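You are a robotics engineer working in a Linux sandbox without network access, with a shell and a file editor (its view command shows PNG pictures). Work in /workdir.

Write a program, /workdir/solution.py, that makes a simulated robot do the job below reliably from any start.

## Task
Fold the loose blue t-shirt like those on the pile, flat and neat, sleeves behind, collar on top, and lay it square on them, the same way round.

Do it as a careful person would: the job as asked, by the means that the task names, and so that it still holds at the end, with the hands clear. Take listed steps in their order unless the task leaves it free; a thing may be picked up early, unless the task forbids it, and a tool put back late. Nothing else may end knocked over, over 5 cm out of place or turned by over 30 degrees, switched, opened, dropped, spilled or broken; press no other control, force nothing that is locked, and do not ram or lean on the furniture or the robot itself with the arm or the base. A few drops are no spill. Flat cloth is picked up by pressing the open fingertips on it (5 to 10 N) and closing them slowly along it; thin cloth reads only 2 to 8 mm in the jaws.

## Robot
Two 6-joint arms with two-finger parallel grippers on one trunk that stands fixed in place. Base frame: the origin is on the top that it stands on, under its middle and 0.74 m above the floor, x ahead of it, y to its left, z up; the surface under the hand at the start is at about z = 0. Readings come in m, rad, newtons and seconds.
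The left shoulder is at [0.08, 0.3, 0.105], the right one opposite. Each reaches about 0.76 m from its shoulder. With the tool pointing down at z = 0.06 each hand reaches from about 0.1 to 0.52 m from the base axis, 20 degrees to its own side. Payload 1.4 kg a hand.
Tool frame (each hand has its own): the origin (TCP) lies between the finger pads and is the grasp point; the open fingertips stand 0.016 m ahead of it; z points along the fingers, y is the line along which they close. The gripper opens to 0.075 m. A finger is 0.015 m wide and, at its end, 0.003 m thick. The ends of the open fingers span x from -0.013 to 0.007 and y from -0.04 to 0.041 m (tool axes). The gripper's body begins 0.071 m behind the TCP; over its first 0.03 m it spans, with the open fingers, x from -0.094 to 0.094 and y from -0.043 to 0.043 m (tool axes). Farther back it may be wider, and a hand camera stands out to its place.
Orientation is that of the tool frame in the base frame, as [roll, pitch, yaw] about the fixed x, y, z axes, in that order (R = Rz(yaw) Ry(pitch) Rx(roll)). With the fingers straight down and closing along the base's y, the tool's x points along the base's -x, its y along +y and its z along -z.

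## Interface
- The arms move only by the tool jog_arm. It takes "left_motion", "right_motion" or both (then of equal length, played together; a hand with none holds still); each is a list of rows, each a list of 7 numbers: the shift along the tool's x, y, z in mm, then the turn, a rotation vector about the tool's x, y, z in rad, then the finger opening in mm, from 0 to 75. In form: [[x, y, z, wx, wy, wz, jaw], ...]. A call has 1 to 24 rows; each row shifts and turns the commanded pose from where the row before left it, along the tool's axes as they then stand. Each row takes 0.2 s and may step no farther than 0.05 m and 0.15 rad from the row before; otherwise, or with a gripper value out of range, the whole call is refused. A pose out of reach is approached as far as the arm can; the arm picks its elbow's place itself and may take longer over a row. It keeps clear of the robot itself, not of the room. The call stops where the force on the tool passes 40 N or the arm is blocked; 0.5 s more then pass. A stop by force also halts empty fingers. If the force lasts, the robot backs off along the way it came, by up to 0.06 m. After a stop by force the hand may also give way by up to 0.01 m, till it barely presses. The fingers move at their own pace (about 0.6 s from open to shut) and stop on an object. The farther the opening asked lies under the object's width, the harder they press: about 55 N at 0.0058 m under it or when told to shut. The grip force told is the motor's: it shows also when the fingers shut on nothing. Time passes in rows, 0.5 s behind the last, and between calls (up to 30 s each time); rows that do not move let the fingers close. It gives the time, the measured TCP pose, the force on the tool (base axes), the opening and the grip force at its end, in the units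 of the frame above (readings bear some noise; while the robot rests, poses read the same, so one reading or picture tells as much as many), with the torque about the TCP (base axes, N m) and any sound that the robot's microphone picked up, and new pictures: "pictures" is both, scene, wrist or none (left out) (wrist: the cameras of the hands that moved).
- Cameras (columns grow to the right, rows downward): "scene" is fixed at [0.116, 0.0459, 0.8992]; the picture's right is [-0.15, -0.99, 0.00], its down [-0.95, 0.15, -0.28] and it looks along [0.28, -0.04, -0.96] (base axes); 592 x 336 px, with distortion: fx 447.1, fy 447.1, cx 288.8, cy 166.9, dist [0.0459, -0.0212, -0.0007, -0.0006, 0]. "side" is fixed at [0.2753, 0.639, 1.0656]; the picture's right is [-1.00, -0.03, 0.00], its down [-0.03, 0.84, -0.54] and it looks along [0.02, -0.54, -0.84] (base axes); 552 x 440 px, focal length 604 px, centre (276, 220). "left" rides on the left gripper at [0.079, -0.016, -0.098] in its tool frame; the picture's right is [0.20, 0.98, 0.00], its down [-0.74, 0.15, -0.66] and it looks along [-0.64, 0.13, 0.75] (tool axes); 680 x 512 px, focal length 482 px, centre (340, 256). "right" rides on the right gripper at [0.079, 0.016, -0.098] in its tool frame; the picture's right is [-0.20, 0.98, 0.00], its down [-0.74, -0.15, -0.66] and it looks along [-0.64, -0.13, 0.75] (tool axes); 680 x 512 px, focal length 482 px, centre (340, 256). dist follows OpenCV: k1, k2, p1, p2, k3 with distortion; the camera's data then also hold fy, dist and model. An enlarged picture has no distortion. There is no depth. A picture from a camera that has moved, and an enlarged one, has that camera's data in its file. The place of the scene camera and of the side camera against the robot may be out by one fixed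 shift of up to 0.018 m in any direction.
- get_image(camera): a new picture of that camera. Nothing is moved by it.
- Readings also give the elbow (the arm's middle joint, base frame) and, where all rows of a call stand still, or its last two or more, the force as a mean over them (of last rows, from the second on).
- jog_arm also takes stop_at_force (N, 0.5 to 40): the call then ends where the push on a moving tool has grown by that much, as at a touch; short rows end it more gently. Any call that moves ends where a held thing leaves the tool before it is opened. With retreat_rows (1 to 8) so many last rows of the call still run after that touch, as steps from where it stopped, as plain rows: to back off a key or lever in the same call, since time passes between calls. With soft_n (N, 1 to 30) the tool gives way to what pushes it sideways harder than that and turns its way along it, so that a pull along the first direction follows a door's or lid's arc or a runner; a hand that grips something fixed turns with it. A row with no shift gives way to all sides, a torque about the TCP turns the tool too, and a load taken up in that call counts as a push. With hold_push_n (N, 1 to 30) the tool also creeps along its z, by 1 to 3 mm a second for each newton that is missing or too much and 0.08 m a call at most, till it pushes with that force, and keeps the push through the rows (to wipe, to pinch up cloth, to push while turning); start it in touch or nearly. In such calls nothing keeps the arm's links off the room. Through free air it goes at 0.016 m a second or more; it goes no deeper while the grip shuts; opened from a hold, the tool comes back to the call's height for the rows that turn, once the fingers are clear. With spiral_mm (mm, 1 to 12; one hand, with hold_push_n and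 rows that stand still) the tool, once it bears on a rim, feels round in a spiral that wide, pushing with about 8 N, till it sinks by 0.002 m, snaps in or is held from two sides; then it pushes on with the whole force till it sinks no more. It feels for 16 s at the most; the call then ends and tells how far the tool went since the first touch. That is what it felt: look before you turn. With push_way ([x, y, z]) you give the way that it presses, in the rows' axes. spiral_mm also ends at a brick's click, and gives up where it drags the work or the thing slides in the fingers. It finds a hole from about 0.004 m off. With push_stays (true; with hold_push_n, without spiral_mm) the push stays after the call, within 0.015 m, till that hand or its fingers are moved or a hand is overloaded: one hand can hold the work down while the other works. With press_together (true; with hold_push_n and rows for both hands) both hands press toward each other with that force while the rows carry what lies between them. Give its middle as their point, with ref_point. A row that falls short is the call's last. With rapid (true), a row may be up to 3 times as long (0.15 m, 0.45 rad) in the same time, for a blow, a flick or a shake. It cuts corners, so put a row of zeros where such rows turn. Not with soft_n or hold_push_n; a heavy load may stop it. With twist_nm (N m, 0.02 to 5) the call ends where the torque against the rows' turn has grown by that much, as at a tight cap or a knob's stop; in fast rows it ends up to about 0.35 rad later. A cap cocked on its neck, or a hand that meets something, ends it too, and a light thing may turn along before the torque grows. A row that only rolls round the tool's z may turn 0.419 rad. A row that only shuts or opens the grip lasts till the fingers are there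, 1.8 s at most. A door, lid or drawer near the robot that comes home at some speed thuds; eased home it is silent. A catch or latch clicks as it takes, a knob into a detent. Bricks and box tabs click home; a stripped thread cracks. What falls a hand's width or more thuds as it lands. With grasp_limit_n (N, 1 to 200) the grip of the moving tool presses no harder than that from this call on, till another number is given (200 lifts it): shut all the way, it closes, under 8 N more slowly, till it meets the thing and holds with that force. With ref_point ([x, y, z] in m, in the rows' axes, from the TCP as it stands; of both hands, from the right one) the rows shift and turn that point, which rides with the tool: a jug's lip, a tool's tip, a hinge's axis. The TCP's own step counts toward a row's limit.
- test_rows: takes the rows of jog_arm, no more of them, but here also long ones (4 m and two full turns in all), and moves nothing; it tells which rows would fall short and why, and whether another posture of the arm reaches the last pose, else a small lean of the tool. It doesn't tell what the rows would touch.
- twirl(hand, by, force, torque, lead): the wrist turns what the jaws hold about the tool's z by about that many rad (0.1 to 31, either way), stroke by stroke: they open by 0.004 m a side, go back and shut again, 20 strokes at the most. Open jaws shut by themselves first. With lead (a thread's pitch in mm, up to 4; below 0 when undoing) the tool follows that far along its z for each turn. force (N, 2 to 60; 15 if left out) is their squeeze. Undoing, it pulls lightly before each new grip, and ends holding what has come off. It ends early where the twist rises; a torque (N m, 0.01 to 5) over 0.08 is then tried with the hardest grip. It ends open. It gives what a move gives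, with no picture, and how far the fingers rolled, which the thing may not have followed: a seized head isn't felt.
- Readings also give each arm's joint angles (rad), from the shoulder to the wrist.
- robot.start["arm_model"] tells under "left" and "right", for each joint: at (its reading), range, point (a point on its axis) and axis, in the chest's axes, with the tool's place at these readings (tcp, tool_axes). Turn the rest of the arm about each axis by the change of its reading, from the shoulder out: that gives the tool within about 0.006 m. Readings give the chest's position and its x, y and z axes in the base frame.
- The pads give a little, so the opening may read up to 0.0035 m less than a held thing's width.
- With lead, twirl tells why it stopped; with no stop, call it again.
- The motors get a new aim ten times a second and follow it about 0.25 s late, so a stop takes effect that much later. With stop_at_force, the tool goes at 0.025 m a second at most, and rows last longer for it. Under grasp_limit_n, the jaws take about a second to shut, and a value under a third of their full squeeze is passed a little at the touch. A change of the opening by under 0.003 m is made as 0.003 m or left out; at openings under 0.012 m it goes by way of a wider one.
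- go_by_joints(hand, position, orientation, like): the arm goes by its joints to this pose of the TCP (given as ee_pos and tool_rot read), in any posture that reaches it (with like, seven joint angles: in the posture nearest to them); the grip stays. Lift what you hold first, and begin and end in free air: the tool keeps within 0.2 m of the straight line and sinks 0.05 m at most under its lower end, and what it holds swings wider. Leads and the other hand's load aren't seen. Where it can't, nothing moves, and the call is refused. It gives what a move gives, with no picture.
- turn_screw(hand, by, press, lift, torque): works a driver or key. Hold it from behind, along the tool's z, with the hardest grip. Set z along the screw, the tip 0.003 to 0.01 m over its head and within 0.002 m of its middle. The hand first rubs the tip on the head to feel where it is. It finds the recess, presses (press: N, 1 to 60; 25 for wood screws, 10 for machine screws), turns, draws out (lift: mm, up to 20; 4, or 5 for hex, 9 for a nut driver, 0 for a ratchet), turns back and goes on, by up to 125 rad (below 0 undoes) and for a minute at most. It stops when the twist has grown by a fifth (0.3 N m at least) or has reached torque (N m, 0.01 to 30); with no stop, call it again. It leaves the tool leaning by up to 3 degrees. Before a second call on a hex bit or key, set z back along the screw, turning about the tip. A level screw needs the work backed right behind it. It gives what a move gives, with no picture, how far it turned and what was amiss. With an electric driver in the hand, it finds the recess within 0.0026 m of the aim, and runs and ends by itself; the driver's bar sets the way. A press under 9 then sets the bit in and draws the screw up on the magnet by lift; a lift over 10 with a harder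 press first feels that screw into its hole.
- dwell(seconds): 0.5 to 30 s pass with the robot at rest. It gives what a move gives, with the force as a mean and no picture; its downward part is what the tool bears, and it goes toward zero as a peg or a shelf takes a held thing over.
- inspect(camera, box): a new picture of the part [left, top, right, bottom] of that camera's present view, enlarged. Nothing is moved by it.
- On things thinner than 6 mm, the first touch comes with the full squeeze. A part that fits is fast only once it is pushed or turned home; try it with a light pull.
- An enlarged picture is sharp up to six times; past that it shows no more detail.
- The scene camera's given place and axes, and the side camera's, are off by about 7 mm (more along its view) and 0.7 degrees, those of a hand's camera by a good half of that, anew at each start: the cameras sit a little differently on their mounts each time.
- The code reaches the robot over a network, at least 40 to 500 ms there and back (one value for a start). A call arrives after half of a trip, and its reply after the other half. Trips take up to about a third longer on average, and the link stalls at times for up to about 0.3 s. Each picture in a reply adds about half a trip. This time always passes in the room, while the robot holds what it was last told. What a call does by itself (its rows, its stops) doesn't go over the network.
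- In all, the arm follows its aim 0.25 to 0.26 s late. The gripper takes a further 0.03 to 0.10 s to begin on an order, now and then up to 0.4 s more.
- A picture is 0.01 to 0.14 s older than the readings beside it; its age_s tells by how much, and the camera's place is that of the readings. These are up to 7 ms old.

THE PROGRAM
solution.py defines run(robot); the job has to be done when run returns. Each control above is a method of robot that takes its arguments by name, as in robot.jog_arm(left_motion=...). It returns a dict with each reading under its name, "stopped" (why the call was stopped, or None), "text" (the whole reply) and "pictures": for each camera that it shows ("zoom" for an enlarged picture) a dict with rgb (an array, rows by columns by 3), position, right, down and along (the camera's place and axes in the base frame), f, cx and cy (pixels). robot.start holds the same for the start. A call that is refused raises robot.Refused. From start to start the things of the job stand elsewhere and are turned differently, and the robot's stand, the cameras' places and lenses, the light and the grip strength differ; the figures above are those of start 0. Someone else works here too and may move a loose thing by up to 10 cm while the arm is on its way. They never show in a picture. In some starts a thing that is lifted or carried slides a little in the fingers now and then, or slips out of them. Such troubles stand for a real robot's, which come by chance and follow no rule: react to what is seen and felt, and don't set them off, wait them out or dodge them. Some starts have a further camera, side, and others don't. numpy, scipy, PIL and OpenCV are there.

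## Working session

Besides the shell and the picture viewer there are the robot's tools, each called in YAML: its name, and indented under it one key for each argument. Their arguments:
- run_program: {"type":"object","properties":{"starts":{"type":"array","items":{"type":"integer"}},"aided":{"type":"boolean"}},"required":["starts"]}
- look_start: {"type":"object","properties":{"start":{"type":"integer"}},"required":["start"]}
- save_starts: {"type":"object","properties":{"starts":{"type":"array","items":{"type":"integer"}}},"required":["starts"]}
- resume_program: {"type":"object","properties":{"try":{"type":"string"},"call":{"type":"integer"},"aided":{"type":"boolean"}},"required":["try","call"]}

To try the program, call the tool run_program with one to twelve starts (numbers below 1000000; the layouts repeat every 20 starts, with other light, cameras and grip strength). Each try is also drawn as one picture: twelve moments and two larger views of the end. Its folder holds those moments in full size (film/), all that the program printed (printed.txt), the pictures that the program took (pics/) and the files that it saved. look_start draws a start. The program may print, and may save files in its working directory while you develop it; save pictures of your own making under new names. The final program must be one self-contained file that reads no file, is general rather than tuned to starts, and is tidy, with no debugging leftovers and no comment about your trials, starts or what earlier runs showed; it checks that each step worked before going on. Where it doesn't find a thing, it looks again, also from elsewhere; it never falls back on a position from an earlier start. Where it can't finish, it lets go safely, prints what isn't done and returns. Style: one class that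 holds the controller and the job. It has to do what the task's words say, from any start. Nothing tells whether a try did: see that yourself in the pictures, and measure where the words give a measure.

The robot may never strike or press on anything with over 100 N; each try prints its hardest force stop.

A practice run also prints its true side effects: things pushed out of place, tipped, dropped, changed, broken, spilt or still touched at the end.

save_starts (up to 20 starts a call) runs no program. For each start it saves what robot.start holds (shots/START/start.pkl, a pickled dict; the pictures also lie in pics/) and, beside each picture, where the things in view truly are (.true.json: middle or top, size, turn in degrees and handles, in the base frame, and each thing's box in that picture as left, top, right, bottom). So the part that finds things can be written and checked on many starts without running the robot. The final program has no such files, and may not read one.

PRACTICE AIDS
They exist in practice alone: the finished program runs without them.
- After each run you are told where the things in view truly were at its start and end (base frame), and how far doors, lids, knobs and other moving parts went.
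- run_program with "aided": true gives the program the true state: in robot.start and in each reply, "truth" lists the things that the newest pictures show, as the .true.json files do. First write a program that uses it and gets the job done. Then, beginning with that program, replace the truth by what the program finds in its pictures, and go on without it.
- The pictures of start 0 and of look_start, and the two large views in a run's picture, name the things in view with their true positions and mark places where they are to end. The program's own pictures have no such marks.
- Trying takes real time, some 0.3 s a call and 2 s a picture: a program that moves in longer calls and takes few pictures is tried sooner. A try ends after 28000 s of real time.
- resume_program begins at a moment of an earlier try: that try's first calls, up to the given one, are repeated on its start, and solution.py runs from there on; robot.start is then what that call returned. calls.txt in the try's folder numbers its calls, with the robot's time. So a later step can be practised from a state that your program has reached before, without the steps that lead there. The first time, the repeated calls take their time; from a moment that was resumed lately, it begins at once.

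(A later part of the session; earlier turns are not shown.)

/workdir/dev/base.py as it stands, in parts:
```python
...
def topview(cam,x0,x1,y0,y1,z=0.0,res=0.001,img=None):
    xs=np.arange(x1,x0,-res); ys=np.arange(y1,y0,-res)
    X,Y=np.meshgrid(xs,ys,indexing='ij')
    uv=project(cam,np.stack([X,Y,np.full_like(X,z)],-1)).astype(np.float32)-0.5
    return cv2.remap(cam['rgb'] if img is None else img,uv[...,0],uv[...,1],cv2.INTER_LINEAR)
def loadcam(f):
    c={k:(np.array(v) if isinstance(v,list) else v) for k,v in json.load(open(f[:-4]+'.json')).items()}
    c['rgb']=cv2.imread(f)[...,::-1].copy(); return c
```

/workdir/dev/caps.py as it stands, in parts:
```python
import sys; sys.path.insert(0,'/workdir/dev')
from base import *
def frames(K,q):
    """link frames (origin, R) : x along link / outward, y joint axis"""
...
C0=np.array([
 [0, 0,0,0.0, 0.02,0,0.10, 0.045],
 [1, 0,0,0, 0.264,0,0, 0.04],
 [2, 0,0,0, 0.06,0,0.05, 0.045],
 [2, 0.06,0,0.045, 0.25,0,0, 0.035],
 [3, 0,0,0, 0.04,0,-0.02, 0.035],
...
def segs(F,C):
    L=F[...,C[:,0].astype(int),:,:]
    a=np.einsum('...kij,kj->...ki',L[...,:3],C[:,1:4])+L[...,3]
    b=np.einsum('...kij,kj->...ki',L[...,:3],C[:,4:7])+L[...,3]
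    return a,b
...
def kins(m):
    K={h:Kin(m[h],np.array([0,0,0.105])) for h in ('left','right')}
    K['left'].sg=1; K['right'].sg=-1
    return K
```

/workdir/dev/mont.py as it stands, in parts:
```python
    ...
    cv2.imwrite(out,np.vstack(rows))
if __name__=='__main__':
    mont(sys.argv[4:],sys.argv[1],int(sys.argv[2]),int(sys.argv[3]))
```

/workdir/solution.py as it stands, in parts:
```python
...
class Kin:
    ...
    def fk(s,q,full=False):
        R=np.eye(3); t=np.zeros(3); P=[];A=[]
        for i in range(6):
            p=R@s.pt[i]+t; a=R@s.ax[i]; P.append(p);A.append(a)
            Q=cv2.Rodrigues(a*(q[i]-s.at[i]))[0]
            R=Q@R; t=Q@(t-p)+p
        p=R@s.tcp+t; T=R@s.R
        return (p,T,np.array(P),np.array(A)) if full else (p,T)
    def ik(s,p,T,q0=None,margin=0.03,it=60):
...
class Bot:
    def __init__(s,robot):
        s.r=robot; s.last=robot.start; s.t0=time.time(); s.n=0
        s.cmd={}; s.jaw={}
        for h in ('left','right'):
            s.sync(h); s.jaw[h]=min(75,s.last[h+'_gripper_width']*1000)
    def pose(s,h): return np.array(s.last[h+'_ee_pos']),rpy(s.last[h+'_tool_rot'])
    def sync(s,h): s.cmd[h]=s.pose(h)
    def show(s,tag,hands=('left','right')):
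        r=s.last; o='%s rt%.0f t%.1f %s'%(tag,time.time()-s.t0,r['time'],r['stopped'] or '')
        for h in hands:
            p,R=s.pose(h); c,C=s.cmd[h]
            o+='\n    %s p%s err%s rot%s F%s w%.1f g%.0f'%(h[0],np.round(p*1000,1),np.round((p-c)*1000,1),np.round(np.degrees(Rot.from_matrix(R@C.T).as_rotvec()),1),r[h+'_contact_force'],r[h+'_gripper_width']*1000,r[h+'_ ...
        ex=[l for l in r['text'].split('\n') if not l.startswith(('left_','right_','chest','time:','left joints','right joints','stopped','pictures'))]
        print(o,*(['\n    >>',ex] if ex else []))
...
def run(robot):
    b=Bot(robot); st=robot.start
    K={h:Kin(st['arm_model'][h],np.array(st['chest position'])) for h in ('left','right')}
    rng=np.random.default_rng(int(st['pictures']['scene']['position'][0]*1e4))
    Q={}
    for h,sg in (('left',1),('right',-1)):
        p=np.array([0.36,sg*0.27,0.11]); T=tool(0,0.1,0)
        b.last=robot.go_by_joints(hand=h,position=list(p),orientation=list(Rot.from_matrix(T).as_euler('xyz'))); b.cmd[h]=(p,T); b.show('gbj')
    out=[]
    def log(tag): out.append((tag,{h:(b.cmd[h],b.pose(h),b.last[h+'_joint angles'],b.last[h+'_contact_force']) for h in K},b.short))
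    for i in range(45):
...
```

```bash
cd /workdir; cat > dev/core.py <<'E'
import numpy as np
import cv2
from scipy.spatial.transform import Rotation

HANDS = ('left', 'right')
SIDE = {'left': 1, 'right': -1}
UP = np.array([0.0, 0.0, 1.0])
DOWN = np.diag([-1.0, 1.0, -1.0])
JOINTS = [0, 1, 3, 4, 5, 6]
STIFFNESS = np.array([80.0, 80.0, 80.0, 10.0, 10.0, 10.0])
LAG_RISING = np.array([0.007, 0.013, 0.015, 0.018, 0.018, 0.020])
LAG_FALLING = np.array([0.007, 0.013, 0.023, 0.018, 0.018, 0.020])
TIP = 0.016


def turn(vector):
    return cv2.Rodrigues(np.asarray(vector, float))[0]


def turn_vector(matrix):
    return Rotation.from_matrix(matrix).as_rotvec()


def tool(yaw, lean=0.0, toward=0.0):
    return turn(lean * np.array([np.sin(toward), -np.cos(toward), 0.0])) @ turn(yaw * UP) @ DOWN


def place(frame, u, v, z=0.0):
    x, y, yaw = frame
    return np.array([x, y, 0.0]) + turn(yaw * UP) @ np.array([u, v, z])


class Core:
    def __init__(self, robot):
        self.robot = robot
        self.last = robot.start
        self.model = {}
        self.aim, self.want, self.q, self.lag, self.jaw = {}, {}, {}, {}, {}
        chest = np.array(robot.start['chest position'])
        for hand in HANDS:
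            m = robot.start['arm_model'][hand]
            axes = np.array(m['axis'])[JOINTS]
            self.model[hand] = dict(
                at=np.array(m['at'])[JOINTS], range=np.array(m['range'])[JOINTS],
                point=np.array(m['point'])[JOINTS] + chest,
                axis=axes / np.linalg.norm(axes, axis=1)[:, None],
                tcp=np.array(m['tcp']) + chest,
                tool=Rotation.from_matrix(np.array(m['tool_axes']).T).as_matrix())
            self.jaw[hand] = min(75.0, 1000 * self.last[hand + '_gripper_width'])
            self.adopt(hand)

    def forward(self, hand, q):
        m = self.model[hand]
        R, t = np.eye(3), np.zeros(3)
        points, axes = np.empty((6, 3)), np.empty((6, 3))
        for i in range(6):
            points[i], axes[i] = R @ m['point'][i] + t, R @ m['axis'][i]
            step = turn(axes[i] * (q[i] - m['at'][i]))
            R, t = step @ R, step @ (t - points[i]) + points[i]
        p = R @ m['tcp'] + t
        return p, R @ m['tool'], np.r_[np.cross(axes, p - points).T, axes.T]

    def inverse(self, hand, p, R, seed=None, margin=0.05):
        m = self.model[hand]
        q = seed
        if seed is None:
            q = m['at'].copy()
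            radial = self.radial(hand, p)
            yaw = np.arctan2(-R[0, 1], R[1, 1])
            q[0] = radial * m['axis'][0, 2]
            q[5] = np.clip(((yaw - radial + np.pi) % (2 * np.pi) - np.pi) * m['axis'][5, 2], -2, 2)
        weight = np.array([1, 1, 1, 0.05, 0.05, 0.05])
        low, high = m['range'][:, 0] + margin, m['range'][:, 1] - margin
        low[2] = 0.45
        for _ in range(30):
            at, rot, J = self.forward(hand, q)
            error = np.r_[p - at, cv2.Rodrigues(R @ rot.T)[0].ravel()] * weight
            J = J * weight[:, None]
            pull = J.T @ error
            J[:, ((q <= low) & (pull < 0)) | ((q >= high) & (pull > 0))] = 0
            change = J.T @ np.linalg.solve(J @ J.T + 2e-6 * np.eye(6), error)
            q = np.clip(q + change * min(1, 0.4 / max(1e-9, np.abs(change).max())), low, high)
            if np.abs(change).max() < 2e-3:
                break
        return q

    def radial(self, hand, p):
        base = self.model[hand]['point'][0]
        return np.arctan2(p[1] - base[1], p[0] - base[0])

    def measured(self, hand):
        return (np.array(self.last[hand + '_ee_pos']),
                Rotation.from_euler('xyz', self.last[hand + '_tool_rot']).as_matrix())

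    def adopt(self, hand):
        self.aim[hand] = self.want[hand] = self.measured(hand)
        self.q[hand] = np.array(self.last[hand + '_joint angles'])[JOINTS]
        self.lag[hand] = np.zeros(6)

    def anchor(self, hand):
        p, R, _ = self.forward(hand, self.q[hand] + self.lag[hand])
        self.last = self.robot.go_by_joints(hand=hand, position=p.tolist(),
                                            orientation=Rotation.from_matrix(R).as_euler('xyz').tolist())
        self.aim[hand] = (p, R)

    def motor_aim(self, hand, p, R, push):
        q = self.inverse(hand, p, R, self.q[hand])
        self.lag[hand] = np.clip(self.lag[hand] + 4 * (q - self.q[hand]), -LAG_FALLING, LAG_RISING)
        self.q[hand] = q
        at, rot, J = self.forward(hand, q)
        self.want[hand] = (at, rot)
        limits = self.model[hand]['range']
        q = np.clip(q + self.lag[hand] - push * J[2] / STIFFNESS, limits[:, 0] + 0.01, limits[:, 1] - 0.01)
        return self.forward(hand, q)[:2]

    def play(self, paths, **options):
        """paths: hand -> list of (position, rotation, jaw, push)"""
        rows = {hand: [] for hand in paths}
        for k in range(max(map(len, paths.values()))):
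            steps = {hand: path[min(k, len(path) - 1)] for hand, path in paths.items()}
            aims = {hand: self.motor_aim(hand, p, R, push) for hand, (p, R, _, push) in steps.items()}
            parts = int(max(max(np.linalg.norm(p - self.aim[hand][0]) / 0.049,
                                np.linalg.norm(turn_vector(self.aim[hand][1].T @ R)) / 0.148)
                            for hand, (p, R) in aims.items())) + 1
            for hand, (p, R) in aims.items():
                p0, R0 = self.aim[hand]
                spin = turn_vector(R0.T @ R) / parts
                self.jaw[hand] = float(steps[hand][2])
                for i in range(parts):
                    shift = (R0 @ turn(spin * i)).T @ (p - p0) * 1000 / parts
                    rows[hand].append([*map(float, shift), *map(float, spin), self.jaw[hand]])
                self.aim[hand] = (p, R)
        for i in range(0, len(rows[hand]), 24):
            self.last = self.robot.jog_arm(**{hand + '_motion': rows[hand][i:i + 24] for hand in rows}, **options)
            if self.last['stopped'] or 'out of reach' in self.last['text']:
                for hand in paths:
                    self.adopt(hand)
                return False
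        return True

    def line(self, hand, *stops, step=0.03, start=None):
        """stops: (p, R, jaw, push)"""
        p0, R0, jaw0, push0 = start or (*self.want[hand], self.jaw[hand], 0.0)
        path = []
        for p, R, jaw, push in stops:
            spin = turn_vector(R0.T @ R)
            n = int(max(np.linalg.norm(p - p0) / step, np.linalg.norm(spin) / 0.11)) + 1
            path += [(p0 + (p - p0) * t, R0 @ turn(spin * t), jaw0 + (jaw - jaw0) * t, push0 + (push - push0) * t)
                     for t in np.arange(1, n + 1) / n]
            p0, R0, jaw0, push0 = p, R, jaw, push
        return path

    def swing(self, hand, p, R, jaw):
        q0, q1 = self.q[hand], self.inverse(hand, p, R)
        p0, R0 = self.want[hand]
        p1, R1, _ = self.forward(hand, q1)
        n = int(max(np.linalg.norm(p1 - p0) / 0.036, np.linalg.norm(turn_vector(R0.T @ R1)) / 0.115)) + 1
        path = []
        for t in np.arange(1, n + 1) / n:
            at, rot, _ = self.forward(hand, q0 + (q1 - q0) * t)
            at[2] = max(at[2], p0[2] + (p1[2] - p0[2]) * t)
            path.append((at, rot, jaw, 0.0))
        return path

    @staticmethod
    def touch_height(R, jaw):
        """TCP height at which the lowest fingertip corner meets the table."""
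        return -TIP * R[2, 2] + abs(R[2, 1]) * (jaw / 2000 + 0.002) + abs(R[2, 0]) * 0.005
E
cat > dev/lab.py <<'E'

import builtins, time, os
_log=open('log.txt','w')
def print(*a,**k):
    builtins.print(*a,**k,file=_log); _log.flush()
np.set_printoptions(precision=3,suppress=True,linewidth=200)
def Rx(a): return turn([a,0,0])
def Ry(a): return turn([0,a,0])
def Rz(a): return turn([0,0,a])
def project(cam,P):
    P=np.asarray(P,float); d=P-cam['position']
    z=d@cam['along']; x=d@cam['right']/z; y=d@cam['down']/z
    return np.stack([cam['cx']+cam['f']*x,cam['cy']+cam.get('fy',cam['f'])*y],-1)
LAY={0.364:0,0.369:1,0.317:2,0.305:3,0.329:4,0.44:5,0.337:6,0.378:7,0.414:8,0.356:9,0.496:10,0.413:11,0.361:12,0.428:13,0.372:14,0.386:15,0.366:16,0.463:17,0.309:18,0.37:19}
PARK={'left':(np.array([0.22,0.47,0.13]),tool(0.8,0.1,0.8)),'right':(np.array([0.3,-0.3,0.12]),tool(0,0.1,0))}
class Lab(Core):
    def __init__(s,robot):
        super().__init__(robot); s.t0=time.time(); s.n=0; s.scene=robot.start['pictures'].get('scene')
        s.truth=robot.start.get('truth')
    def do(s,tag,paths,**kw):
        ok=s.play(paths,**kw); r=s.last
        o='%s rt%.0f t%.1f %s'%(tag,time.time()-s.t0,r['time'],r['stopped'] or '')
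        for h in paths:
            p,R=s.measured(h); c,C=paths[h][-1][:2]
            o+='\n    %s p%s err%s rot%s F%s w%.1f g%.0f'%(h[0],np.round(p*1000,1),np.round((p-c)*1000,1),np.round(np.degrees(turn_vector(R@C.T)),1),r[h+'_contact_force'],r[h+'_gripper_width']*1000,r[h+'_finger_force'])
        ex=[l for l in r['text'].split('\n') if not l.startswith(('left_','right_','chest','time:','left joints','right joints','stopped','pictures'))]
        print(o,*(['\n    >>',ex] if ex else []))
        for c,p in r.get('pictures',{}).items(): s.save(tag+'_'+c,p)
        return ok
    def save(s,name,p):
        import json
        f='%02d_%s'%(s.n,name); s.n+=1
        cv2.imwrite(f+'.png',p['rgb'][...,::-1])
        json.dump({k:(v.tolist() if isinstance(v,np.ndarray) else v) for k,v in p.items() if k!='rgb'},open(f+'.json','w'))
    def zoom(s,name,P=(0.33,0,0),half=0.34,cam='scene'):
        if cam=='scene':
            if s.scene is None: s.scene=s.robot.get_image(camera='scene')['pictures']['scene']
            c=s.scene
        else: c=s.robot.start['pictures'][cam]
        uv=project(c,np.array([P]))[0]; w=c['f']*half/np.linalg.norm(np.array(P)-c['position'])
        H,W=c['rgb'].shape[:2]
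        box=[int(max(0,uv[0]-w)),int(max(0,uv[1]-w*.8)),int(min(W,uv[0]+w)),int(min(H,uv[1]+w*.8))]
        r=s.robot.inspect(camera=cam,box=box); s.save(name,r['pictures']['zoom'])
        if r.get('truth'): s.truth=r['truth']
        print(name,s.shirt())
    def shirt(s):
        t=s.truth; t=t['things'] if isinstance(t,dict) else t
        return [x for x in t if x['name']=='blue t-shirt'][0]
    def true_frame(s):
        t=s.shirt(); oc=np.array(t['own_corners']); o=(oc[0]+oc[1])/2; a=np.array(t['neck'])-o
        return np.array([o[0],o[1],np.arctan2(a[1],a[0])])
    def park(s,hands=HANDS):
        s.do('park',{h:s.swing(h,*PARK[h],44) for h in hands})
    def slide(s,A,B,g={'left':(0.31,0.13),'right':(0.09,-0.11)},push=4):
        T={h:tool(A[2],0.3 if place(A,*g[h])[0]>0.45 else 0.0,A[2]) for h in g}
        z={h:s.touch_height(T[h],40)+0.004 for h in g}
        s.do('over',{h:s.swing(h,place(A,*g[h],0.08),T[h],40) for h in g})
        s.do('press',{h:s.line(h,(place(A,*g[h],z[h]+0.008),T[h],40,0),(place(A,*g[h],z[h]),T[h],40,0),(place(A,*g[h],z[h]),T[h],40,push),step=0.025) for h in g})
        z={h:s.measured(h)[0][2] for h in g}
        n=int(max(np.linalg.norm(place(B,*g[h])-place(A,*g[h])) for h in g)/0.015)+2
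        P={h:[(place(A+(B-A)*t,*g[h],z[h]),Rz((B-A)[2]*t)@T[h],40,push) for t in np.arange(1,n+1)/n] for h in g}
        s.do('slide',P)
        s.do('up',{h:[(*P[h][-1][:3],0)]+s.line(h,(P[h][-1][0]+0.07*UP,P[h][-1][1],40,0),step=0.025) for h in g})
    def pinch(s,G,push=6,still=1.0,n=7,pics=None):
        """G: hand -> (inner finger spot, R, jaw, sign of the outer finger along tool y)"""
        def at(h,jaw,dz=0):
            p,R,j0,sg=G[h]; e=sg*R[:,1]*[1,1,0]
            w=j0+(jaw-j0)*still
            return p*[1,1,0]+e*w/2000-TIP*R[:,2]*[1,1,0]+UP*(s.touch_height(R,jaw)+dz)
        s.do('over',{h:s.swing(h,at(h,G[h][2],0.05),G[h][1],G[h][2]) for h in G})
        s.do('press',{h:s.line(h,(at(h,G[h][2],0.008),G[h][1],G[h][2],0),(at(h,G[h][2]),G[h][1],G[h][2],0),(at(h,G[h][2]),G[h][1],G[h][2],push),step=0.025) for h in G},**({'pictures':'wrist'} if pics else {}))
        dz={h:s.measured(h)[0][2]-at(h,G[h][2])[2] for h in G}
        P={h:[(at(h,j,dz[h]),G[h][1],j,push) for j in list(np.linspace(G[h][2],0,n+1)[1:])+[0,0]] for h in G}
        if not s.do('close',P,**({'pictures':'wrist'} if pics else {})):
            s.do('close2',{h:P[h][-2:] for h in P})
        return {h:P[h][-1][0] for h in P}
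    def sleeve_fold(s,side,S,sk=0.35,du=0.03,hk=0.8,F=0.092,depth=0.022,jaw=44,still=1.0,sy=0.55,mirror=1.0,tilt=0.14,over=0.0,push=6,zend=0.012,pics=None):
        h='left' if side>0 else 'right'; W=lambda u,v,z=0.0:place(S,u,side*v,z)
        nrm=np.array([-np.sin(sy),np.cos(sy)])
        edge=np.array([0.2505,0.206])+sk*np.array([0.0855,0.054]); inner=edge-nrm*depth
        def T(t):
            y=S[2]+side*sy*(1-(1+mirror)*t); return tool(y,tilt,y-side*np.pi/2)
        p0=s.pinch({h:(W(*inner),T(0),jaw,side)},push,still,pics=pics)[h]
        d=inner[1]-F; vh=W(0,1)-W(0,0); uh=W(1,0)-W(0,0)
        p1=W(inner[0]+du,F-d,0)+UP*(p0[2]+zend)
        def arc(t):
            a=np.pi*t; k=(1-np.cos(a))/2
            return (p0+(p1-p0)*k-vh*over*k+UP*hk*d*np.sin(a),T(k),0,0)
        path=[(p0,T(0),0,0)]+[arc(t) for t in np.linspace(0,1,19)[1:]]
        if over: path[-3:]=[]; path+=s.line(h,(p1+0.02*UP,T(1),0,0),(p1,T(1),0,0),start=path[-1],step=0.015)
        s.do('arc',{h:path},**({'pictures':'wrist'} if pics else {}))
        R=s.want[h][1]; e=Rz(S[2])@np.array([-np.sin(sy),-side*np.cos(sy),0])
        s.do('off',{h:[(p1,R,j,0) for j in (14,24,24)]+s.line(h,(p1+0.02*e+0.012*UP,R,24,0),(p1+0.03*e+0.07*UP,R,24,0),step=0.02,start=(p1,R,24,0))})
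        s.park([h])
E
cat > dev/e8.py <<'E'
def run(robot):
    b=Lab(robot); k=LAY[b.shirt()['centre'][0]]; print(os.getcwd(),k)
    V={0:dict(),1:dict(du=0.0),2:dict(du=0.055),3:dict(hk=0.55),4:dict(hk=1.05),5:dict(still=0.0),6:dict(sk=0.6),7:dict(sk=0.2,du=0.015),
       8:dict(mirror=0.0),9:dict(over=0.04),10:dict(sy=0.2,sk=0.3,depth=0.028),11:dict(tilt=0.05,zend=0.03)}[k]
    print(V)
    for h in HANDS: b.anchor(h)
    B=np.array([0.12,0,0.0]); b.slide(b.true_frame(),B); b.park(); b.zoom('flat')
    S=b.true_frame(); print(S)
    b.sleeve_fold(1,S,pics=1,**V); b.zoom('left')
    b.sleeve_fold(-1,S,pics=1,**V); b.zoom('right')
E
cat dev/core.py dev/lab.py dev/e8.py > solution.py
cat > dev/fake.py <<'E'
"""kinematic stand-in for the robot: checks rows and logs clearances"""
import sys,pickle,json,glob,os,numpy as np
sys.path.insert(0,'/workdir/dev')
from scipy.spatial.transform import Rotation as Rot
import caps,plan
class Fake:
    class Refused(Exception): pass
    def __init__(s,n):
        s.start=pickle.load(open('/workdir/shots/%d/start.pkl'%n,'rb'))
        t=json.load(open('/workdir/shots/%d/pics/000_scene.true.json'%n)); s.start['truth']=t['things'] if isinstance(t,dict) else t
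        s.K=caps.kins(s.start['arm_model']); s.t=0; s.q={}; s.pose={}; s.jaw={}
        for h in s.K:
            s.q[h]=s.K[h].at.copy(); s.pose[h]=s.K[h].fk(s.q[h]); s.jaw[h]=75
    def reply(s):
        r=dict(stopped=None,text='',time=s.t,pictures={})
        for h in s.K:
            p,R=s.pose[h]; p=p.copy(); p[2]=max(p[2],0.017); r[h+'_ee_pos']=p; r[h+'_tool_rot']=Rot.from_matrix(R).as_euler('xyz'); r[h+'_joint angles']=np.insert(s.q[h],2,0)
            r[h+'_contact_force']=[0,0,0]; r[h+'_gripper_width']=max(0.002,s.jaw[h]/1000); r[h+'_finger_force']=0
        return r
    def go_by_joints(s,hand,position,orientation):
        s.pose[hand]=(np.array(position),Rot.from_euler('xyz',orientation).as_matrix()); s.q[hand],_=s.K[hand].ik(*s.pose[hand],s.q[hand],margin=0); return s.reply()
    def jog_arm(s,left_motion=None,right_motion=None,**k):
        M={h:m for h,m in (('left',left_motion),('right',right_motion)) if m}; n=len(next(iter(M.values()))); assert n<=24
        E=0;pair=9;body=9;tab=9;ymin=9;xmax=0
        for i in range(n):
            for h,m in M.items():
                r=np.array(m[i]); assert np.linalg.norm(r[:3])<=50 and np.linalg.norm(r[3:6])<=0.15 and 0<=r[6]<=75,r
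                p,R=s.pose[h]; s.pose[h]=(p+R@r[:3]/1000,R@Rot.from_rotvec(r[3:6]).as_matrix()); s.jaw[h]=r[6]
                s.q[h],e=s.K[h].ik(*s.pose[h],s.q[h],margin=0); E=max(E,e)
                tab=min(tab,(plan.BOX@s.pose[h][1].T+s.pose[h][0])[:,2].min())
            F={h:caps.frames(s.K[h],s.q[h]) for h in s.K}
            pair=min(pair,caps.pair(F['left'],F['right'],caps.C0).min())
            for h in M:
                body=min(body,caps.body(F[h],caps.C0,caps.POLE0)); a,b=caps.segs(F[h],caps.C0); r=caps.C0[:,7]
                xmax=max(xmax,(np.maximum(a[:,0],b[:,0])+r).max()); ymin=min(ymin,(np.minimum(a[:,1],b[:,1])-r).min())
        s.t+=0.2*n+0.8; r=s.reply(); r['text']='n%d ik%.0f pair%.0f body%.0f tab%.0f xmax%.0f ymin%.0f'%(n,E*1000,pair*1000,body*1000,tab*1000,xmax*1000,ymin*1000); return r
    def get_image(s,camera):
        r=s.reply(); r['pictures']={camera:s.start['pictures'][camera]}; return r
    def inspect(s,camera,box):
        r=s.reply(); r['pictures']={'zoom':s.start['pictures'][camera]}; return r
    def dwell(s,seconds): s.t+=seconds; return s.reply()
if __name__=='__main__':
    os.makedirs('/tmp/fk',exist_ok=True); os.chdir('/tmp/fk')
    g={}; exec(open('/workdir/solution.py').read(),g)
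    if 'Lab' in g:
        L=g['Lab']; sl=L.slide
        def slide(s,A,B,*a,**k): sl(s,A,B,*a,**k); s.true_frame=lambda:B
        L.slide=slide
    g['run'](Fake(int(sys.argv[1])))
E
python3 dev/fake.py 4 && cut -c1-130 /tmp/fk/log.txt | head -70
```

```text
/tmp/fk 4
{'hk': 1.05}
over rt0 t2.0 
    l p[368.4  87.7  71. ] err[ 0.3 -0.4 -9. ] rot[ 1.2 -0.   0.7] F[0, 0, 0] w40.0 g0
    r p[ 224.4 -204.1   78.2] err[ 0.8 -0.5 -1.8] rot[-0.5 -1.3 -0.8] F[0, 0, 0] w40.0 g0 
    >> ['n6 ik0 pair180 body44 tab141 xmax563 ymin-354']
press rt0 t3.8 
    l p[366.2  91.4  17. ] err[-1.9  3.3 -3. ] rot[2.3 0.4 0.7] F[0, 0, 0] w40.0 g0
    r p[ 222.5 -205.7   17. ] err[-1.  -2.1 -3. ] rot[-1.4 -0.1 -0.7] F[0, 0, 0] w40.0 g0 
    >> ['n5 ik0 pair176 body31 tab71 xmax514 ymin-349']
slide rt0 t6.2 
    l p[432.9 137.2  17. ] err[2.9 7.2 0. ] rot[ 1.8  0.6 -0.8] F[0, 0, 0] w40.0 g0
    r p[ 215.7 -108.2   17. ] err[5.7 1.8 0. ] rot[-1.3 -1.2 -0.7] F[0, 0, 0] w40.0 g0 
    >> ['n8 ik0 pair149 body46 tab75 xmax588 ymin-345']
up rt0 t7.8 
    l p[432.6 136.1  87.3] err[2.6 6.1 0.3] rot[ 1.1  0.  -0.7] F[0, 0, 0] w40.0 g0
    r p[ 212.4 -108.6   94.9] err[2.4 1.4 7.9] rot[ 0.  -1.5 -0.8] F[0, 0, 0] w40.0 g0 
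    >> ['n4 ik0 pair148 body116 tab87 xmax586 ymin-345']
park rt0 t11.0 
    l p[217.  473.5 129. ] err[-3.   3.5 -1. ] rot[ 1.2 -0.  -0.7] F[0, 0, 0] w44.0 g0
    r p[ 301.  -305.5  128.6] err[ 1.  -5.5  8.6] rot[-1.1 -1.   0.6] F[0, 0, 0] w44.0 g0 
    >> ['n12 ik0 pair223 body73 tab165 xmax588 ymin-349']
flat {'name': 'blue t-shirt', 'centre': [0.329, -0.058, 0.002], 'corners': [[0.509, -0.269, 0.003], [0.369, 0.216, 0.003], [0.06, 
[0.12 0.   0.  ]
over rt0 t13.6 
    l p[409.2 219.7  71.1] err[ 9.9 -6.9  1.9] rot[-1.3 -1.4  0.6] F[0, 0, 0] w44.0 g0 
    >> ['n9 ik0 pair432 body87 tab133 xmax544 ymin171']
press rt0 t15.2 
    l p[391.8 225.7  17. ] err[-7.6 -0.9 -2.2] rot[0.7 2.4 0.6] F[0, 0, 0] w44.0 g0 
    >> ['n4 ik0 pair436 body177 tab63 xmax539 ymin172']
close rt0 t17.8 
    l p[411.  209.1  17. ] err[0.3 1.  3.1] rot[1.6 1.4 0.6] F[0, 0, 0] w2.0 g0 
    >> ['n9 ik0 pair428 body177 tab63 xmax554 ymin156']
arc rt0 t22.8 
    l p[444.5 -28.7  24.7] err[ 2.6 -6.6 -1.3] rot[-5.8 -6.9 -0.4] F[0, 0, 0] w2.0 g0 
    >> ['n21 ik0 pair218 body102 tab72 xmax592 ymin-97']
off rt1 t25.2 
    l p[423.2 -48.  106.9] err[-3.  -0.3 10.9] rot[-5.2 -6.3  2.1] F[0, 0, 0] w24.0 g0 
    >> ['n8 ik0 pair180 body117 tab74 xmax571 ymin-112']
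park rt1 t29.6 
    l p[216.3 474.1 129. ] err[-3.7  4.1 -1. ] rot[ 1.4  0.2 -0.6] F[0, 0, 0] w44.0 g0 
    >> ['n18 ik0 pair210 body73 tab143 xmax602 ymin-79']
left {'name': 'blue t-shirt', 'centre': [0.329, -0.058, 0.002], 'corners': [[0.509, -0.269, 0.003], [0.369, 0.216, 0.003], [0.06, 
over rt1 t31.6 
    r p[ 409.2 -219.7   71.1] err[9.9 6.9 1.9] rot[ 1.3 -1.4 -0.6] F[0, 0, 0] w44.0 g0 
    >> ['n6 ik0 pair506 body87 tab133 xmax544 ymin-345']
press rt1 t33.2 
    r p[ 391.8 -225.8   17. ] err[-7.6  0.9 -2.2] rot[-0.7  2.4 -0.6] F[0, 0, 0] w44.0 g0 
    >> ['n4 ik0 pair500 body177 tab63 xmax539 ymin-345']
close rt1 t35.8 
    r p[ 411.  -209.1   17. ] err[ 0.3 -1.   3.1] rot[-1.6  1.4 -0.6] F[0, 0, 0] w2.0 g0 
    >> ['n9 ik0 pair492 body177 tab63 xmax554 ymin-345']
arc rt1 t40.8 
    r p[444.5  28.7  24.7] err[ 2.6  6.6 -1.3] rot[ 5.8 -6.9  0.4] F[0, 0, 0] w2.0 g0 
    >> ['n21 ik0 pair393 body102 tab72 xmax592 ymin-345']
off rt1 t43.2 
    r p[423.2  48.  106.9] err[-3.   0.3 10.9] rot[ 5.2 -6.3 -2.1] F[0, 0, 0] w24.0 g0 
    >> ['n8 ik0 pair364 body117 tab74 xmax571 ymin-345']
park rt1 t46.2 
    r p[ 300.4 -305.6  119.1] err[ 0.4 -5.6 -0.9] rot[-1.2 -0.9  0.6] F[0, 0, 0] w44.0 g0 
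    >> ['n11 ik0 pair403 body77 tab146 xmax560 ymin-349']
right {'name': 'blue t-shirt', 'centre': [0.329, -0.058, 0.002], 'corners': [[0.509, -0.269, 0.003], [0.369, 0.216, 0.003], [0.06,
```

run_program:
  starts: [0,1,2,3,4,5,6,7,8,9,10,11]
  aided: true

```text
start 0: the program ran to its end; ended at 55 s after 22 calls; force stops 0; side effects: none; picture: runs/010_start0/film.png
truly, at the start (base frame, m): blue t-shirt middle [0.364, 0.051, 0.002], its own corners (two of the hem, then the upper outer ends) [[0.141, -0.126, 0.002], [0.125, 0.207, 0.002], [0.467, 0.309, 0.003], [0.491, -0.195, 0.003]], the middle of its top edge [0.567, 0.061, 0.002], 100% lying open; folded blue t-shirt middle [0.236, 0.496, 0.031], turned -62.0 degrees; folded blue t-shirt middle [0.239, 0.484, 0.01], turned -64.0 degrees
truly, at the end (base frame, m): blue t-shirt middle [0.379, 0.016, 0.008], its own corners (two of the hem, then the upper outer ends) [[0.207, -0.114, 0.002], [0.16, 0.095, 0.01], [0.511, -0.017, 0.009], [0.527, 0.034, 0.021]], the middle of its top edge [0.56, 0.024, 0.002], 53% lying open; folded blue t-shirt middle [0.236, 0.496, 0.031], turned -62.0 degrees; folded blue t-shirt middle [0.239, 0.484, 0.01], turned -64.0 degrees

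start 1: the program ran to its end; ended at 45 s after 22 calls; force stops 0; side effects: none; picture: runs/010_start1/film.png
truly, at the start (base frame, m): blue t-shirt middle [0.369, -0.043, 0.002], its own corners (two of the hem, then the upper outer ends) [[0.165, -0.242, 0.002], [0.115, 0.087, 0.002], [0.445, 0.224, 0.003], [0.52, -0.275, 0.003]], the middle of its top edge [0.57, -0.013, 0.002], 100% lying open; folded blue t-shirt middle [0.235, 0.492, 0.031], turned -84.0 degrees; folded blue t-shirt middle [0.237, 0.488, 0.01], turned -87.0 degrees
truly, at the end (base frame, m): blue t-shirt middle [0.356, -0.016, 0.008], its own corners (two of the hem, then the upper outer ends) [[0.169, -0.172, 0.003], [0.139, 0.048, 0.006], [0.493, -0.039, 0.014], [0.415, -0.026, 0.03]], the middle of its top edge [0.552, -0.003, 0.002], 55% lying open; folded blue t-shirt middle [0.235, 0.492, 0.031], turned -84.0 degrees; folded blue t-shirt middle [0.237, 0.488, 0.01], turned -87.0 degrees

start 2: the program ran to its end; ended at 45 s after 22 calls; force stops 0; side effects: none; picture: runs/010_start2/film.png
truly, at the start (base frame, m): blue t-shirt middle [0.317, 0.018, 0.002], its own corners (two of the hem, then the upper outer ends) [[0.046, -0.072, 0.002], [0.145, 0.246, 0.002], [0.502, 0.225, 0.003], [0.351, -0.257, 0.003]], the middle of its top edge [0.51, -0.042, 0.002], 100% lying open; folded blue t-shirt middle [0.255, 0.529, 0.031], turned -62.0 degrees; folded blue t-shirt middle [0.257, 0.517, 0.01], turned -65.0 degrees
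truly, at the end (base frame, m): blue t-shirt middle [0.359, -0.015, 0.012], its own corners (two of the hem, then the upper outer ends) [[0.115, -0.074, 0.013], [0.248, 0.159, 0.002], [0.498, -0.092, 0.021], [0.463, 0.0, 0.031]], the middle of its top edge [0.526, -0.026, 0.002], 52% lying open; folded blue t-shirt middle [0.255, 0.529, 0.031], turned -62.0 degrees; folded blue t-shirt middle [0.257, 0.517, 0.01], turned -65.0 degrees

start 3: the program ran to its end; ended at 49 s after 22 calls; force stops 0; side effects: none; picture: runs/010_start3/film.png
truly, at the start (base frame, m): blue t-shirt middle [0.305, 0.012, 0.002], its own corners (two of the hem, then the upper outer ends) [[0.124, -0.209, 0.002], [0.038, 0.112, 0.002], [0.35, 0.285, 0.003], [0.481, -0.202, 0.003]], the middle of its top edge [0.501, 0.064, 0.002], 100% lying open; folded blue t-shirt middle [0.277, 0.518, 0.031], turned -85.0 degrees; folded blue t-shirt middle [0.279, 0.513, 0.01], turned -87.0 degrees
truly, at the end (base frame, m): blue t-shirt middle [0.358, 0.005, 0.008], its own corners (two of the hem, then the upper outer ends) [[0.188, -0.137, 0.002], [0.171, 0.143, 0.002], [0.464, 0.021, 0.017], [0.495, 0.031, 0.035]], the middle of its top edge [0.549, 0.007, 0.002], 56% lying open; folded blue t-shirt middle [0.277, 0.518, 0.031], turned -85.0 degrees; folded blue t-shirt middle [0.279, 0.513, 0.01], turned -87.0 degrees

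start 4: the program ran to its end; ended at 49 s after 22 calls; force stops 0; side effects: none; picture: runs/010_start4/film.png
truly, at the start (base frame, m): blue t-shirt middle [0.329, -0.058, 0.002], its own corners (two of the hem, then the upper outer ends) [[0.153, -0.283, 0.002], [0.06, 0.037, 0.002], [0.369, 0.216, 0.003], [0.509, -0.269, 0.003]], the middle of its top edge [0.524, -0.002, 0.002], 100% lying open; folded blue t-shirt middle [0.317, 0.372, 0.031], turned -115.0 degrees; folded blue t-shirt middle [0.31, 0.37, 0.01], turned -118.0 degrees
truly, at the end (base frame, m): blue t-shirt middle [0.375, -0.004, 0.01], its own corners (two of the hem, then the upper outer ends) [[0.154, -0.041, 0.009], [0.168, 0.081, 0.017], [0.475, 0.004, 0.016], [0.461, 0.004, 0.04]], the middle of its top edge [0.558, -0.002, 0.002], 48% lying open; folded blue t-shirt middle [0.317, 0.372, 0.031], turned -115.0 degrees; folded blue t-shirt middle [0.31, 0.37, 0.01], turned -118.0 degrees

start 5: the program ran to its end; ended at 54 s after 22 calls; force stops 0; side effects: none; picture: runs/010_start5/film.png
truly, at the start (base frame, m): blue t-shirt middle [0.44, 0.081, 0.002], its own corners (two of the hem, then the upper outer ends) [[0.233, -0.115, 0.002], [0.188, 0.215, 0.002], [0.52, 0.346, 0.003], [0.588, -0.154, 0.003]], the middle of its top edge [0.641, 0.108, 0.002], 100% lying open; folded blue t-shirt middle [0.241, 0.469, 0.031], turned -74.0 degrees; folded blue t-shirt middle [0.243, 0.466, 0.01], turned -77.0 degrees
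truly, at the end (base frame, m): blue t-shirt middle [0.375, 0.004, 0.008], its own corners (two of the hem, then the upper outer ends) [[0.194, -0.134, 0.002], [0.203, 0.158, 0.002], [0.501, -0.023, 0.021], [0.449, -0.008, 0.034]], the middle of its top edge [0.563, 0.003, 0.002], 57% lying open; folded blue t-shirt middle [0.241, 0.469, 0.031], turned -74.0 degrees; folded blue t-shirt middle [0.243, 0.466, 0.01], turned -77.0 degrees

start 6: the program ran to its end; ended at 47 s after 22 calls; force stops 0; side effects: none; picture: runs/010_start6/film.png
truly, at the start (base frame, m): blue t-shirt middle [0.337, -0.035, 0.002], its own corners (two of the hem, then the upper outer ends) [[0.08, -0.158, 0.002], [0.139, 0.17, 0.002], [0.495, 0.193, 0.003], [0.405, -0.304, 0.003]], the middle of its top edge [0.537, -0.071, 0.002], 100% lying open; folded blue t-shirt middle [0.297, 0.416, 0.031], turned -104.0 degrees; folded blue t-shirt middle [0.293, 0.407, 0.01], turned -107.0 degrees
truly, at the end (base frame, m): blue t-shirt middle [0.374, -0.018, 0.011], its own corners (two of the hem, then the upper outer ends) [[0.152, -0.017, 0.018], [0.243, 0.155, 0.005], [0.471, -0.085, 0.022], [0.49, 0.039, 0.015]], the middle of its top edge [0.555, -0.017, 0.002], 47% lying open; folded blue t-shirt middle [0.297, 0.416, 0.031], turned -104.0 degrees; folded blue t-shirt middle [0.293, 0.407, 0.01], turned -107.0 degrees

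start 7: the program ran to its end; ended at 46 s after 22 calls; force stops 0; side effects: none; picture: runs/010_start7/film.png
truly, at the start (base frame, m): blue t-shirt middle [0.378, 0.01, 0.002], its own corners (two of the hem, then the upper outer ends) [[0.202, -0.215, 0.002], [0.109, 0.105, 0.002], [0.418, 0.284, 0.003], [0.558, -0.201, 0.003]], the middle of its top edge [0.573, 0.066, 0.002], 100% lying open; folded blue t-shirt middle [0.24, 0.534, 0.031], turned -61.0 degrees; folded blue t-shirt middle [0.242, 0.523, 0.01], turned -64.0 degrees
truly, at the end (base frame, m): blue t-shirt middle [0.362, 0.002, 0.008], its own corners (two of the hem, then the upper outer ends) [[0.136, -0.082, 0.007], [0.184, 0.135, 0.002], [0.469, 0.027, 0.033], [0.442, -0.036, 0.042]], the middle of its top edge [0.557, 0.016, 0.002], 55% lying open; folded blue t-shirt middle [0.24, 0.534, 0.031], turned -61.0 degrees; folded blue t-shirt middle [0.242, 0.523, 0.01], turned -64.0 degrees

start 8: the program ran to its end; ended at 47 s after 22 calls; force stops 0; side effects: none; picture: runs/010_start8/film.png
truly, at the start (base frame, m): blue t-shirt middle [0.414, 0.0, 0.002], its own corners (two of the hem, then the upper outer ends) [[0.208, -0.198, 0.002], [0.161, 0.132, 0.002], [0.492, 0.266, 0.003], [0.563, -0.234, 0.003]], the middle of its top edge [0.615, 0.028, 0.002], 100% lying open; folded blue t-shirt middle [0.241, 0.47, 0.031], turned -96.0 degrees; folded blue t-shirt middle [0.239, 0.457, 0.01], turned -99.0 degrees
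truly, at the end (base frame, m): blue t-shirt middle [0.38, 0.005, 0.009], its own corners (two of the hem, then the upper outer ends) [[0.165, 0.002, 0.017], [0.172, 0.073, 0.007], [0.505, -0.048, 0.014], [0.473, 0.002, 0.037]], the middle of its top edge [0.565, 0.002, 0.002], 46% lying open; folded blue t-shirt middle [0.241, 0.47, 0.031], turned -96.0 degrees; folded blue t-shirt middle [0.239, 0.457, 0.01], turned -99.0 degrees

start 9: the program ran to its end; ended at 48 s after 22 calls; force stops 0; side effects: none; picture: runs/010_start9/film.png
truly, at the start (base frame, m): blue t-shirt middle [0.356, -0.066, 0.002], its own corners (two of the hem, then the upper outer ends) [[0.113, -0.216, 0.002], [0.137, 0.116, 0.002], [0.488, 0.177, 0.003], [0.453, -0.326, 0.003]], the middle of its top edge [0.558, -0.081, 0.002], 100% lying open; folded blue t-shirt middle [0.313, 0.448, 0.031], turned -87.0 degrees; folded blue t-shirt middle [0.313, 0.441, 0.01], turned -90.0 degrees
truly, at the end (base frame, m): blue t-shirt middle [0.364, -0.006, 0.011], its own corners (two of the hem, then the upper outer ends) [[0.172, -0.124, 0.002], [0.167, 0.091, 0.01], [0.483, -0.015, 0.016], [0.46, 0.031, 0.031]], the middle of its top edge [0.553, -0.004, 0.002], 46% lying open; folded blue t-shirt middle [0.313, 0.448, 0.031], turned -87.0 degrees; folded blue t-shirt middle [0.313, 0.441, 0.01], turned -90.0 degrees

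start 10: the program ran to its end; ended at 53 s after 22 calls; force stops 0; side effects: none; picture: runs/010_start10/film.png
truly, at the start (base frame, m): blue t-shirt middle [0.496, 0.056, 0.002], its own corners (two of the hem, then the upper outer ends) [[0.292, -0.144, 0.002], [0.242, 0.186, 0.002], [0.57, 0.321, 0.002], [0.648, -0.176, 0.003]], the middle of its top edge [0.697, 0.087, 0.002], 100% lying open; folded blue t-shirt middle [0.27, 0.468, 0.031], turned -122.0 degrees; folded blue t-shirt middle [0.263, 0.466, 0.01], turned -125.0 degrees
truly, at the end (base frame, m): blue t-shirt middle [0.385, 0.001, 0.009], its own corners (two of the hem, then the upper outer ends) [[0.192, -0.106, 0.008], [0.182, 0.096, 0.01], [0.49, 0.013, 0.019], [0.481, -0.025, 0.044]], the middle of its top edge [0.571, 0.0, 0.002], 51% lying open; folded blue t-shirt middle [0.27, 0.468, 0.031], turned -122.0 degrees; folded blue t-shirt middle [0.263, 0.466, 0.01], turned -125.0 degrees

start 11: the program ran to its end; ended at 49 s after 22 calls; force stops 0; side effects: none; picture: runs/010_start11/film.png
truly, at the start (base frame, m): blue t-shirt middle [0.413, 0.043, 0.002], its own corners (two of the hem, then the upper outer ends) [[0.189, -0.133, 0.002], [0.175, 0.199, 0.002], [0.517, 0.3, 0.003], [0.539, -0.204, 0.003]], the middle of its top edge [0.616, 0.052, 0.002], 100% lying open; folded blue t-shirt middle [0.28, 0.39, 0.031], turned -75.0 degrees; folded blue t-shirt middle [0.282, 0.387, 0.01], turned -77.0 degrees
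truly, at the end (base frame, m): blue t-shirt middle [0.38, 0.001, 0.009], its own corners (two of the hem, then the upper outer ends) [[0.187, -0.111, 0.002], [0.177, 0.087, 0.01], [0.497, -0.077, 0.01], [0.498, 0.058, 0.021]], the middle of its top edge [0.566, 0.005, 0.002], 49% lying open; folded blue t-shirt middle [0.28, 0.39, 0.031], turned -75.0 degrees; folded blue t-shirt middle [0.282, 0.387, 0.01], turned -77.0 degrees
```

```bash
cd /workdir; head -40 runs/010_start4/log.txt | cut -c1-170; ls runs/010_start4; cat > dev/tops.py <<'E'
"""usage: tops.py out.png cols name[,name] folders...  rectified views with a grid"""
import sys,glob,re,os; sys.path.insert(0,'/workdir/dev')
from base import *
X0,X1,Y0,Y1=[float(v) for v in os.environ.get('BOX','0.06,0.64,-0.22,0.22').split(',')]; RES=float(os.environ.get('RES',0.0014))
out,cols,names=sys.argv[1],int(sys.argv[2]),sys.argv[3].split(','); ims=[]
for d in sys.argv[4:]:
    for n in names:
        f=sorted(glob.glob(d+'/[0-9]*_%s.png'%n))
        if not f: im=np.zeros((len(np.arange(X1,X0,-RES)),len(np.arange(Y1,Y0,-RES)),3),np.uint8)
        else:
            c=loadcam(f[-1]); im=topview(c,X0,X1,Y0,Y1,float(os.environ.get('Z',0.005)),RES)[...,::-1].copy()
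            im=(255*(im/255.)**0.7).astype(np.uint8)
            for y in np.arange(-0.3,0.71,0.1):
                for x in np.arange(0,0.71,0.1): cv2.circle(im,(int((Y1-y)/RES),int((X1-x)/RES)),2,(0,0,255),-1)
        cv2.putText(im,re.sub('.*start','',d)+' '+n,(3,14),0,0.5,(0,0,200),2); ims.append(im)
while len(ims)%cols: ims.append(ims[0]*0)
cv2.imwrite(out,np.vstack([np.hstack(ims[i:i+cols]) for i in range(0,len(ims),cols)]))
E
python3 dev/tops.py tmp/m.png 6 left runs/010_start{0..11};python3 dev/tops.py tmp/m2.png 6 right runs/010_start{0..11}
```

```text
/workdir/runs/010_start4 4
{'hk': 1.05}
over rt3 t3.3 
    l p[364.   89.   80.5] err[-4.1  0.8  0.5] rot[ 0.4 -0.1 -1.6] F[-1.2, 0.1, 2.8] w40.0 g0
    r p[ 221.6 -205.6   81.1] err[-2.  -2.   1.1] rot[-0.5  0.6  0.1] F[2.8, 0.4, 2.1] w40.0 g0
press rt7 t4.9 
    l p[364.5  87.7  17.6] err[-3.6 -0.5 -2.4] rot[0.6 0.  0.1] F[-2.1, 0.1, 7.1] w40.0 g0
    r p[ 220.6 -205.4   19.4] err[-3.  -1.8 -0.6] rot[-0.9  0.5 -0.5] F[0.2, -0.7, 8.1] w40.0 g0
slide rt26 t7.1 
    l p[428.3 131.4  18.7] err[-1.7  1.4  1.1] rot[0.5 0.  0.5] F[-8.4, 2.1, 2.1] w40.0 g0
    r p[ 212.7 -113.1   21. ] err[ 2.7 -3.1  1.6] rot[-1.  -0.8  0.7] F[-1.9, -4.7, 4.4] w39.8 g0
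up rt35 t8.4 
    l p[435.5 131.8  81.8] err[ 5.5  1.8 -5.8] rot[ 0.2 -0.6 -0.3] F[-2.8, 0.6, -3.0] w40.0 g0
    r p[ 214.8 -107.9   88.1] err[ 4.8  2.1 -1.3] rot[ 0.2 -1.8 -0.3] F[1.0, 0.0, -2.5] w40.0 g0
park rt37 t11.4 
    l p[218.8 472.1 128.6] err[-1.2  2.1 -1.4] rot[0.7 1.2 0.3] F[3.0, 2.0, 3.0] w43.9 g0
    r p[ 299.5 -307.6  118.8] err[-0.5 -7.6 -1.2] rot[-1.9  0.3  0.1] F[0.9, 0.4, -2.7] w43.9 g0
flat {'name': 'blue t-shirt', 'centre': [0.358, -0.001, 0.002], 'corners': [[0.478, -0.251, 0.003], [0.466, 0.253, 0.001], [0.123, 0.158, 0.002], [0.131, -0.17, 0.002]], 
[ 0.127 -0.006  0.021]
over rt40 t13.9 
    l p[400.7 225.3  69.5] err[-0.9 -1.1  0.3] rot[-0.2 -0.4 -1. ] F[-5.9, 0.7, -2.2] w43.9 g0
press rt43 t15.2 
    l p[397.9 223.1  16.8] err[-3.7 -3.3 -2.4] rot[-0.2  0.8  0.2] F[-0.6, 1.2, 9.4] w43.9 g0
close rt58 t17.7 
    l p[409.3 212.   14.3] err[-4.1  3.9  0.6] rot[0.6 0.9 0.3] F[-6.6, 2.3, 5.9] w1.6 g51
arc rt116 t22.6 
    l p[452.8 -24.3  38.1] err[ 3.5 -2.9 12.4] rot[-6.7 -8.2  1.4] F[-0.3, -0.2, 1.4] w1.3 g49
off rt129 t24.9 
    l p[439.3 -47.6  93.3] err[ 5.1 -0.3 -2.4] rot[-5.1 -6.   1.6] F[4.9, -2.6, 0.3] w23.8 g0
park rt135 t29.1 
    l p[218.2 471.  129.1] err[-1.8  1.  -0.9] rot[ 0.3  0.4 -0.1] F[2.8, 3.3, 2.3] w43.7 g0
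left {'name': 'blue t-shirt', 'centre': [0.369, -0.031, 0.006], 'corners': [[0.571, 0.063, 0.002], [0.183, 0.128, 0.012], [0.13, -0.16, 0.002], [0.47, -0.255, 0.003]], 't
over rt137 t30.8 
    r p[ 413.6 -224.9   70.4] err[2.6 1.9 1.2] rot[ 0.3 -0.6  0.6] F[-6.2, -0.8, -1.7] w43.9 g0
press rt140 t32.2 
    r p[ 405.8 -225.    18.6] err[-5.2  1.8 -0.6] rot[ 0.2  0.8 -0.6] F[-1.8, -1.2, 10.1] w43.9 g0
close rt158 t34.6 
    r p[ 418.  -211.6   17.9] err[-4.  -3.7  2.4] rot[-0.8  0.9 -0.4] F[-6.2, -3.2, 6.2] w1.8 g45
arc rt200 t39.1 
    r p[453.6  28.   30.7] err[5.2 5.2 3.2] rot[ 6.9 -8.2 -1.1] F[-5.2, -3.2, -0.3] w1.6 g44
00_flat.json
00_flat.png
01_press_left.json
01_press_left.png
02_close_left.json
02_close_left.png
03_arc_left.json
03_arc_left.png
04_left.json
04_left.png
05_press_right.json
05_press_right.png
06_close_right.json
06_close_right.png
07_arc_right.json
07_arc_right.png
08_right.json
08_right.png
calls.txt
film
film.png
log.txt
pics
printed.txt
solution.py
```

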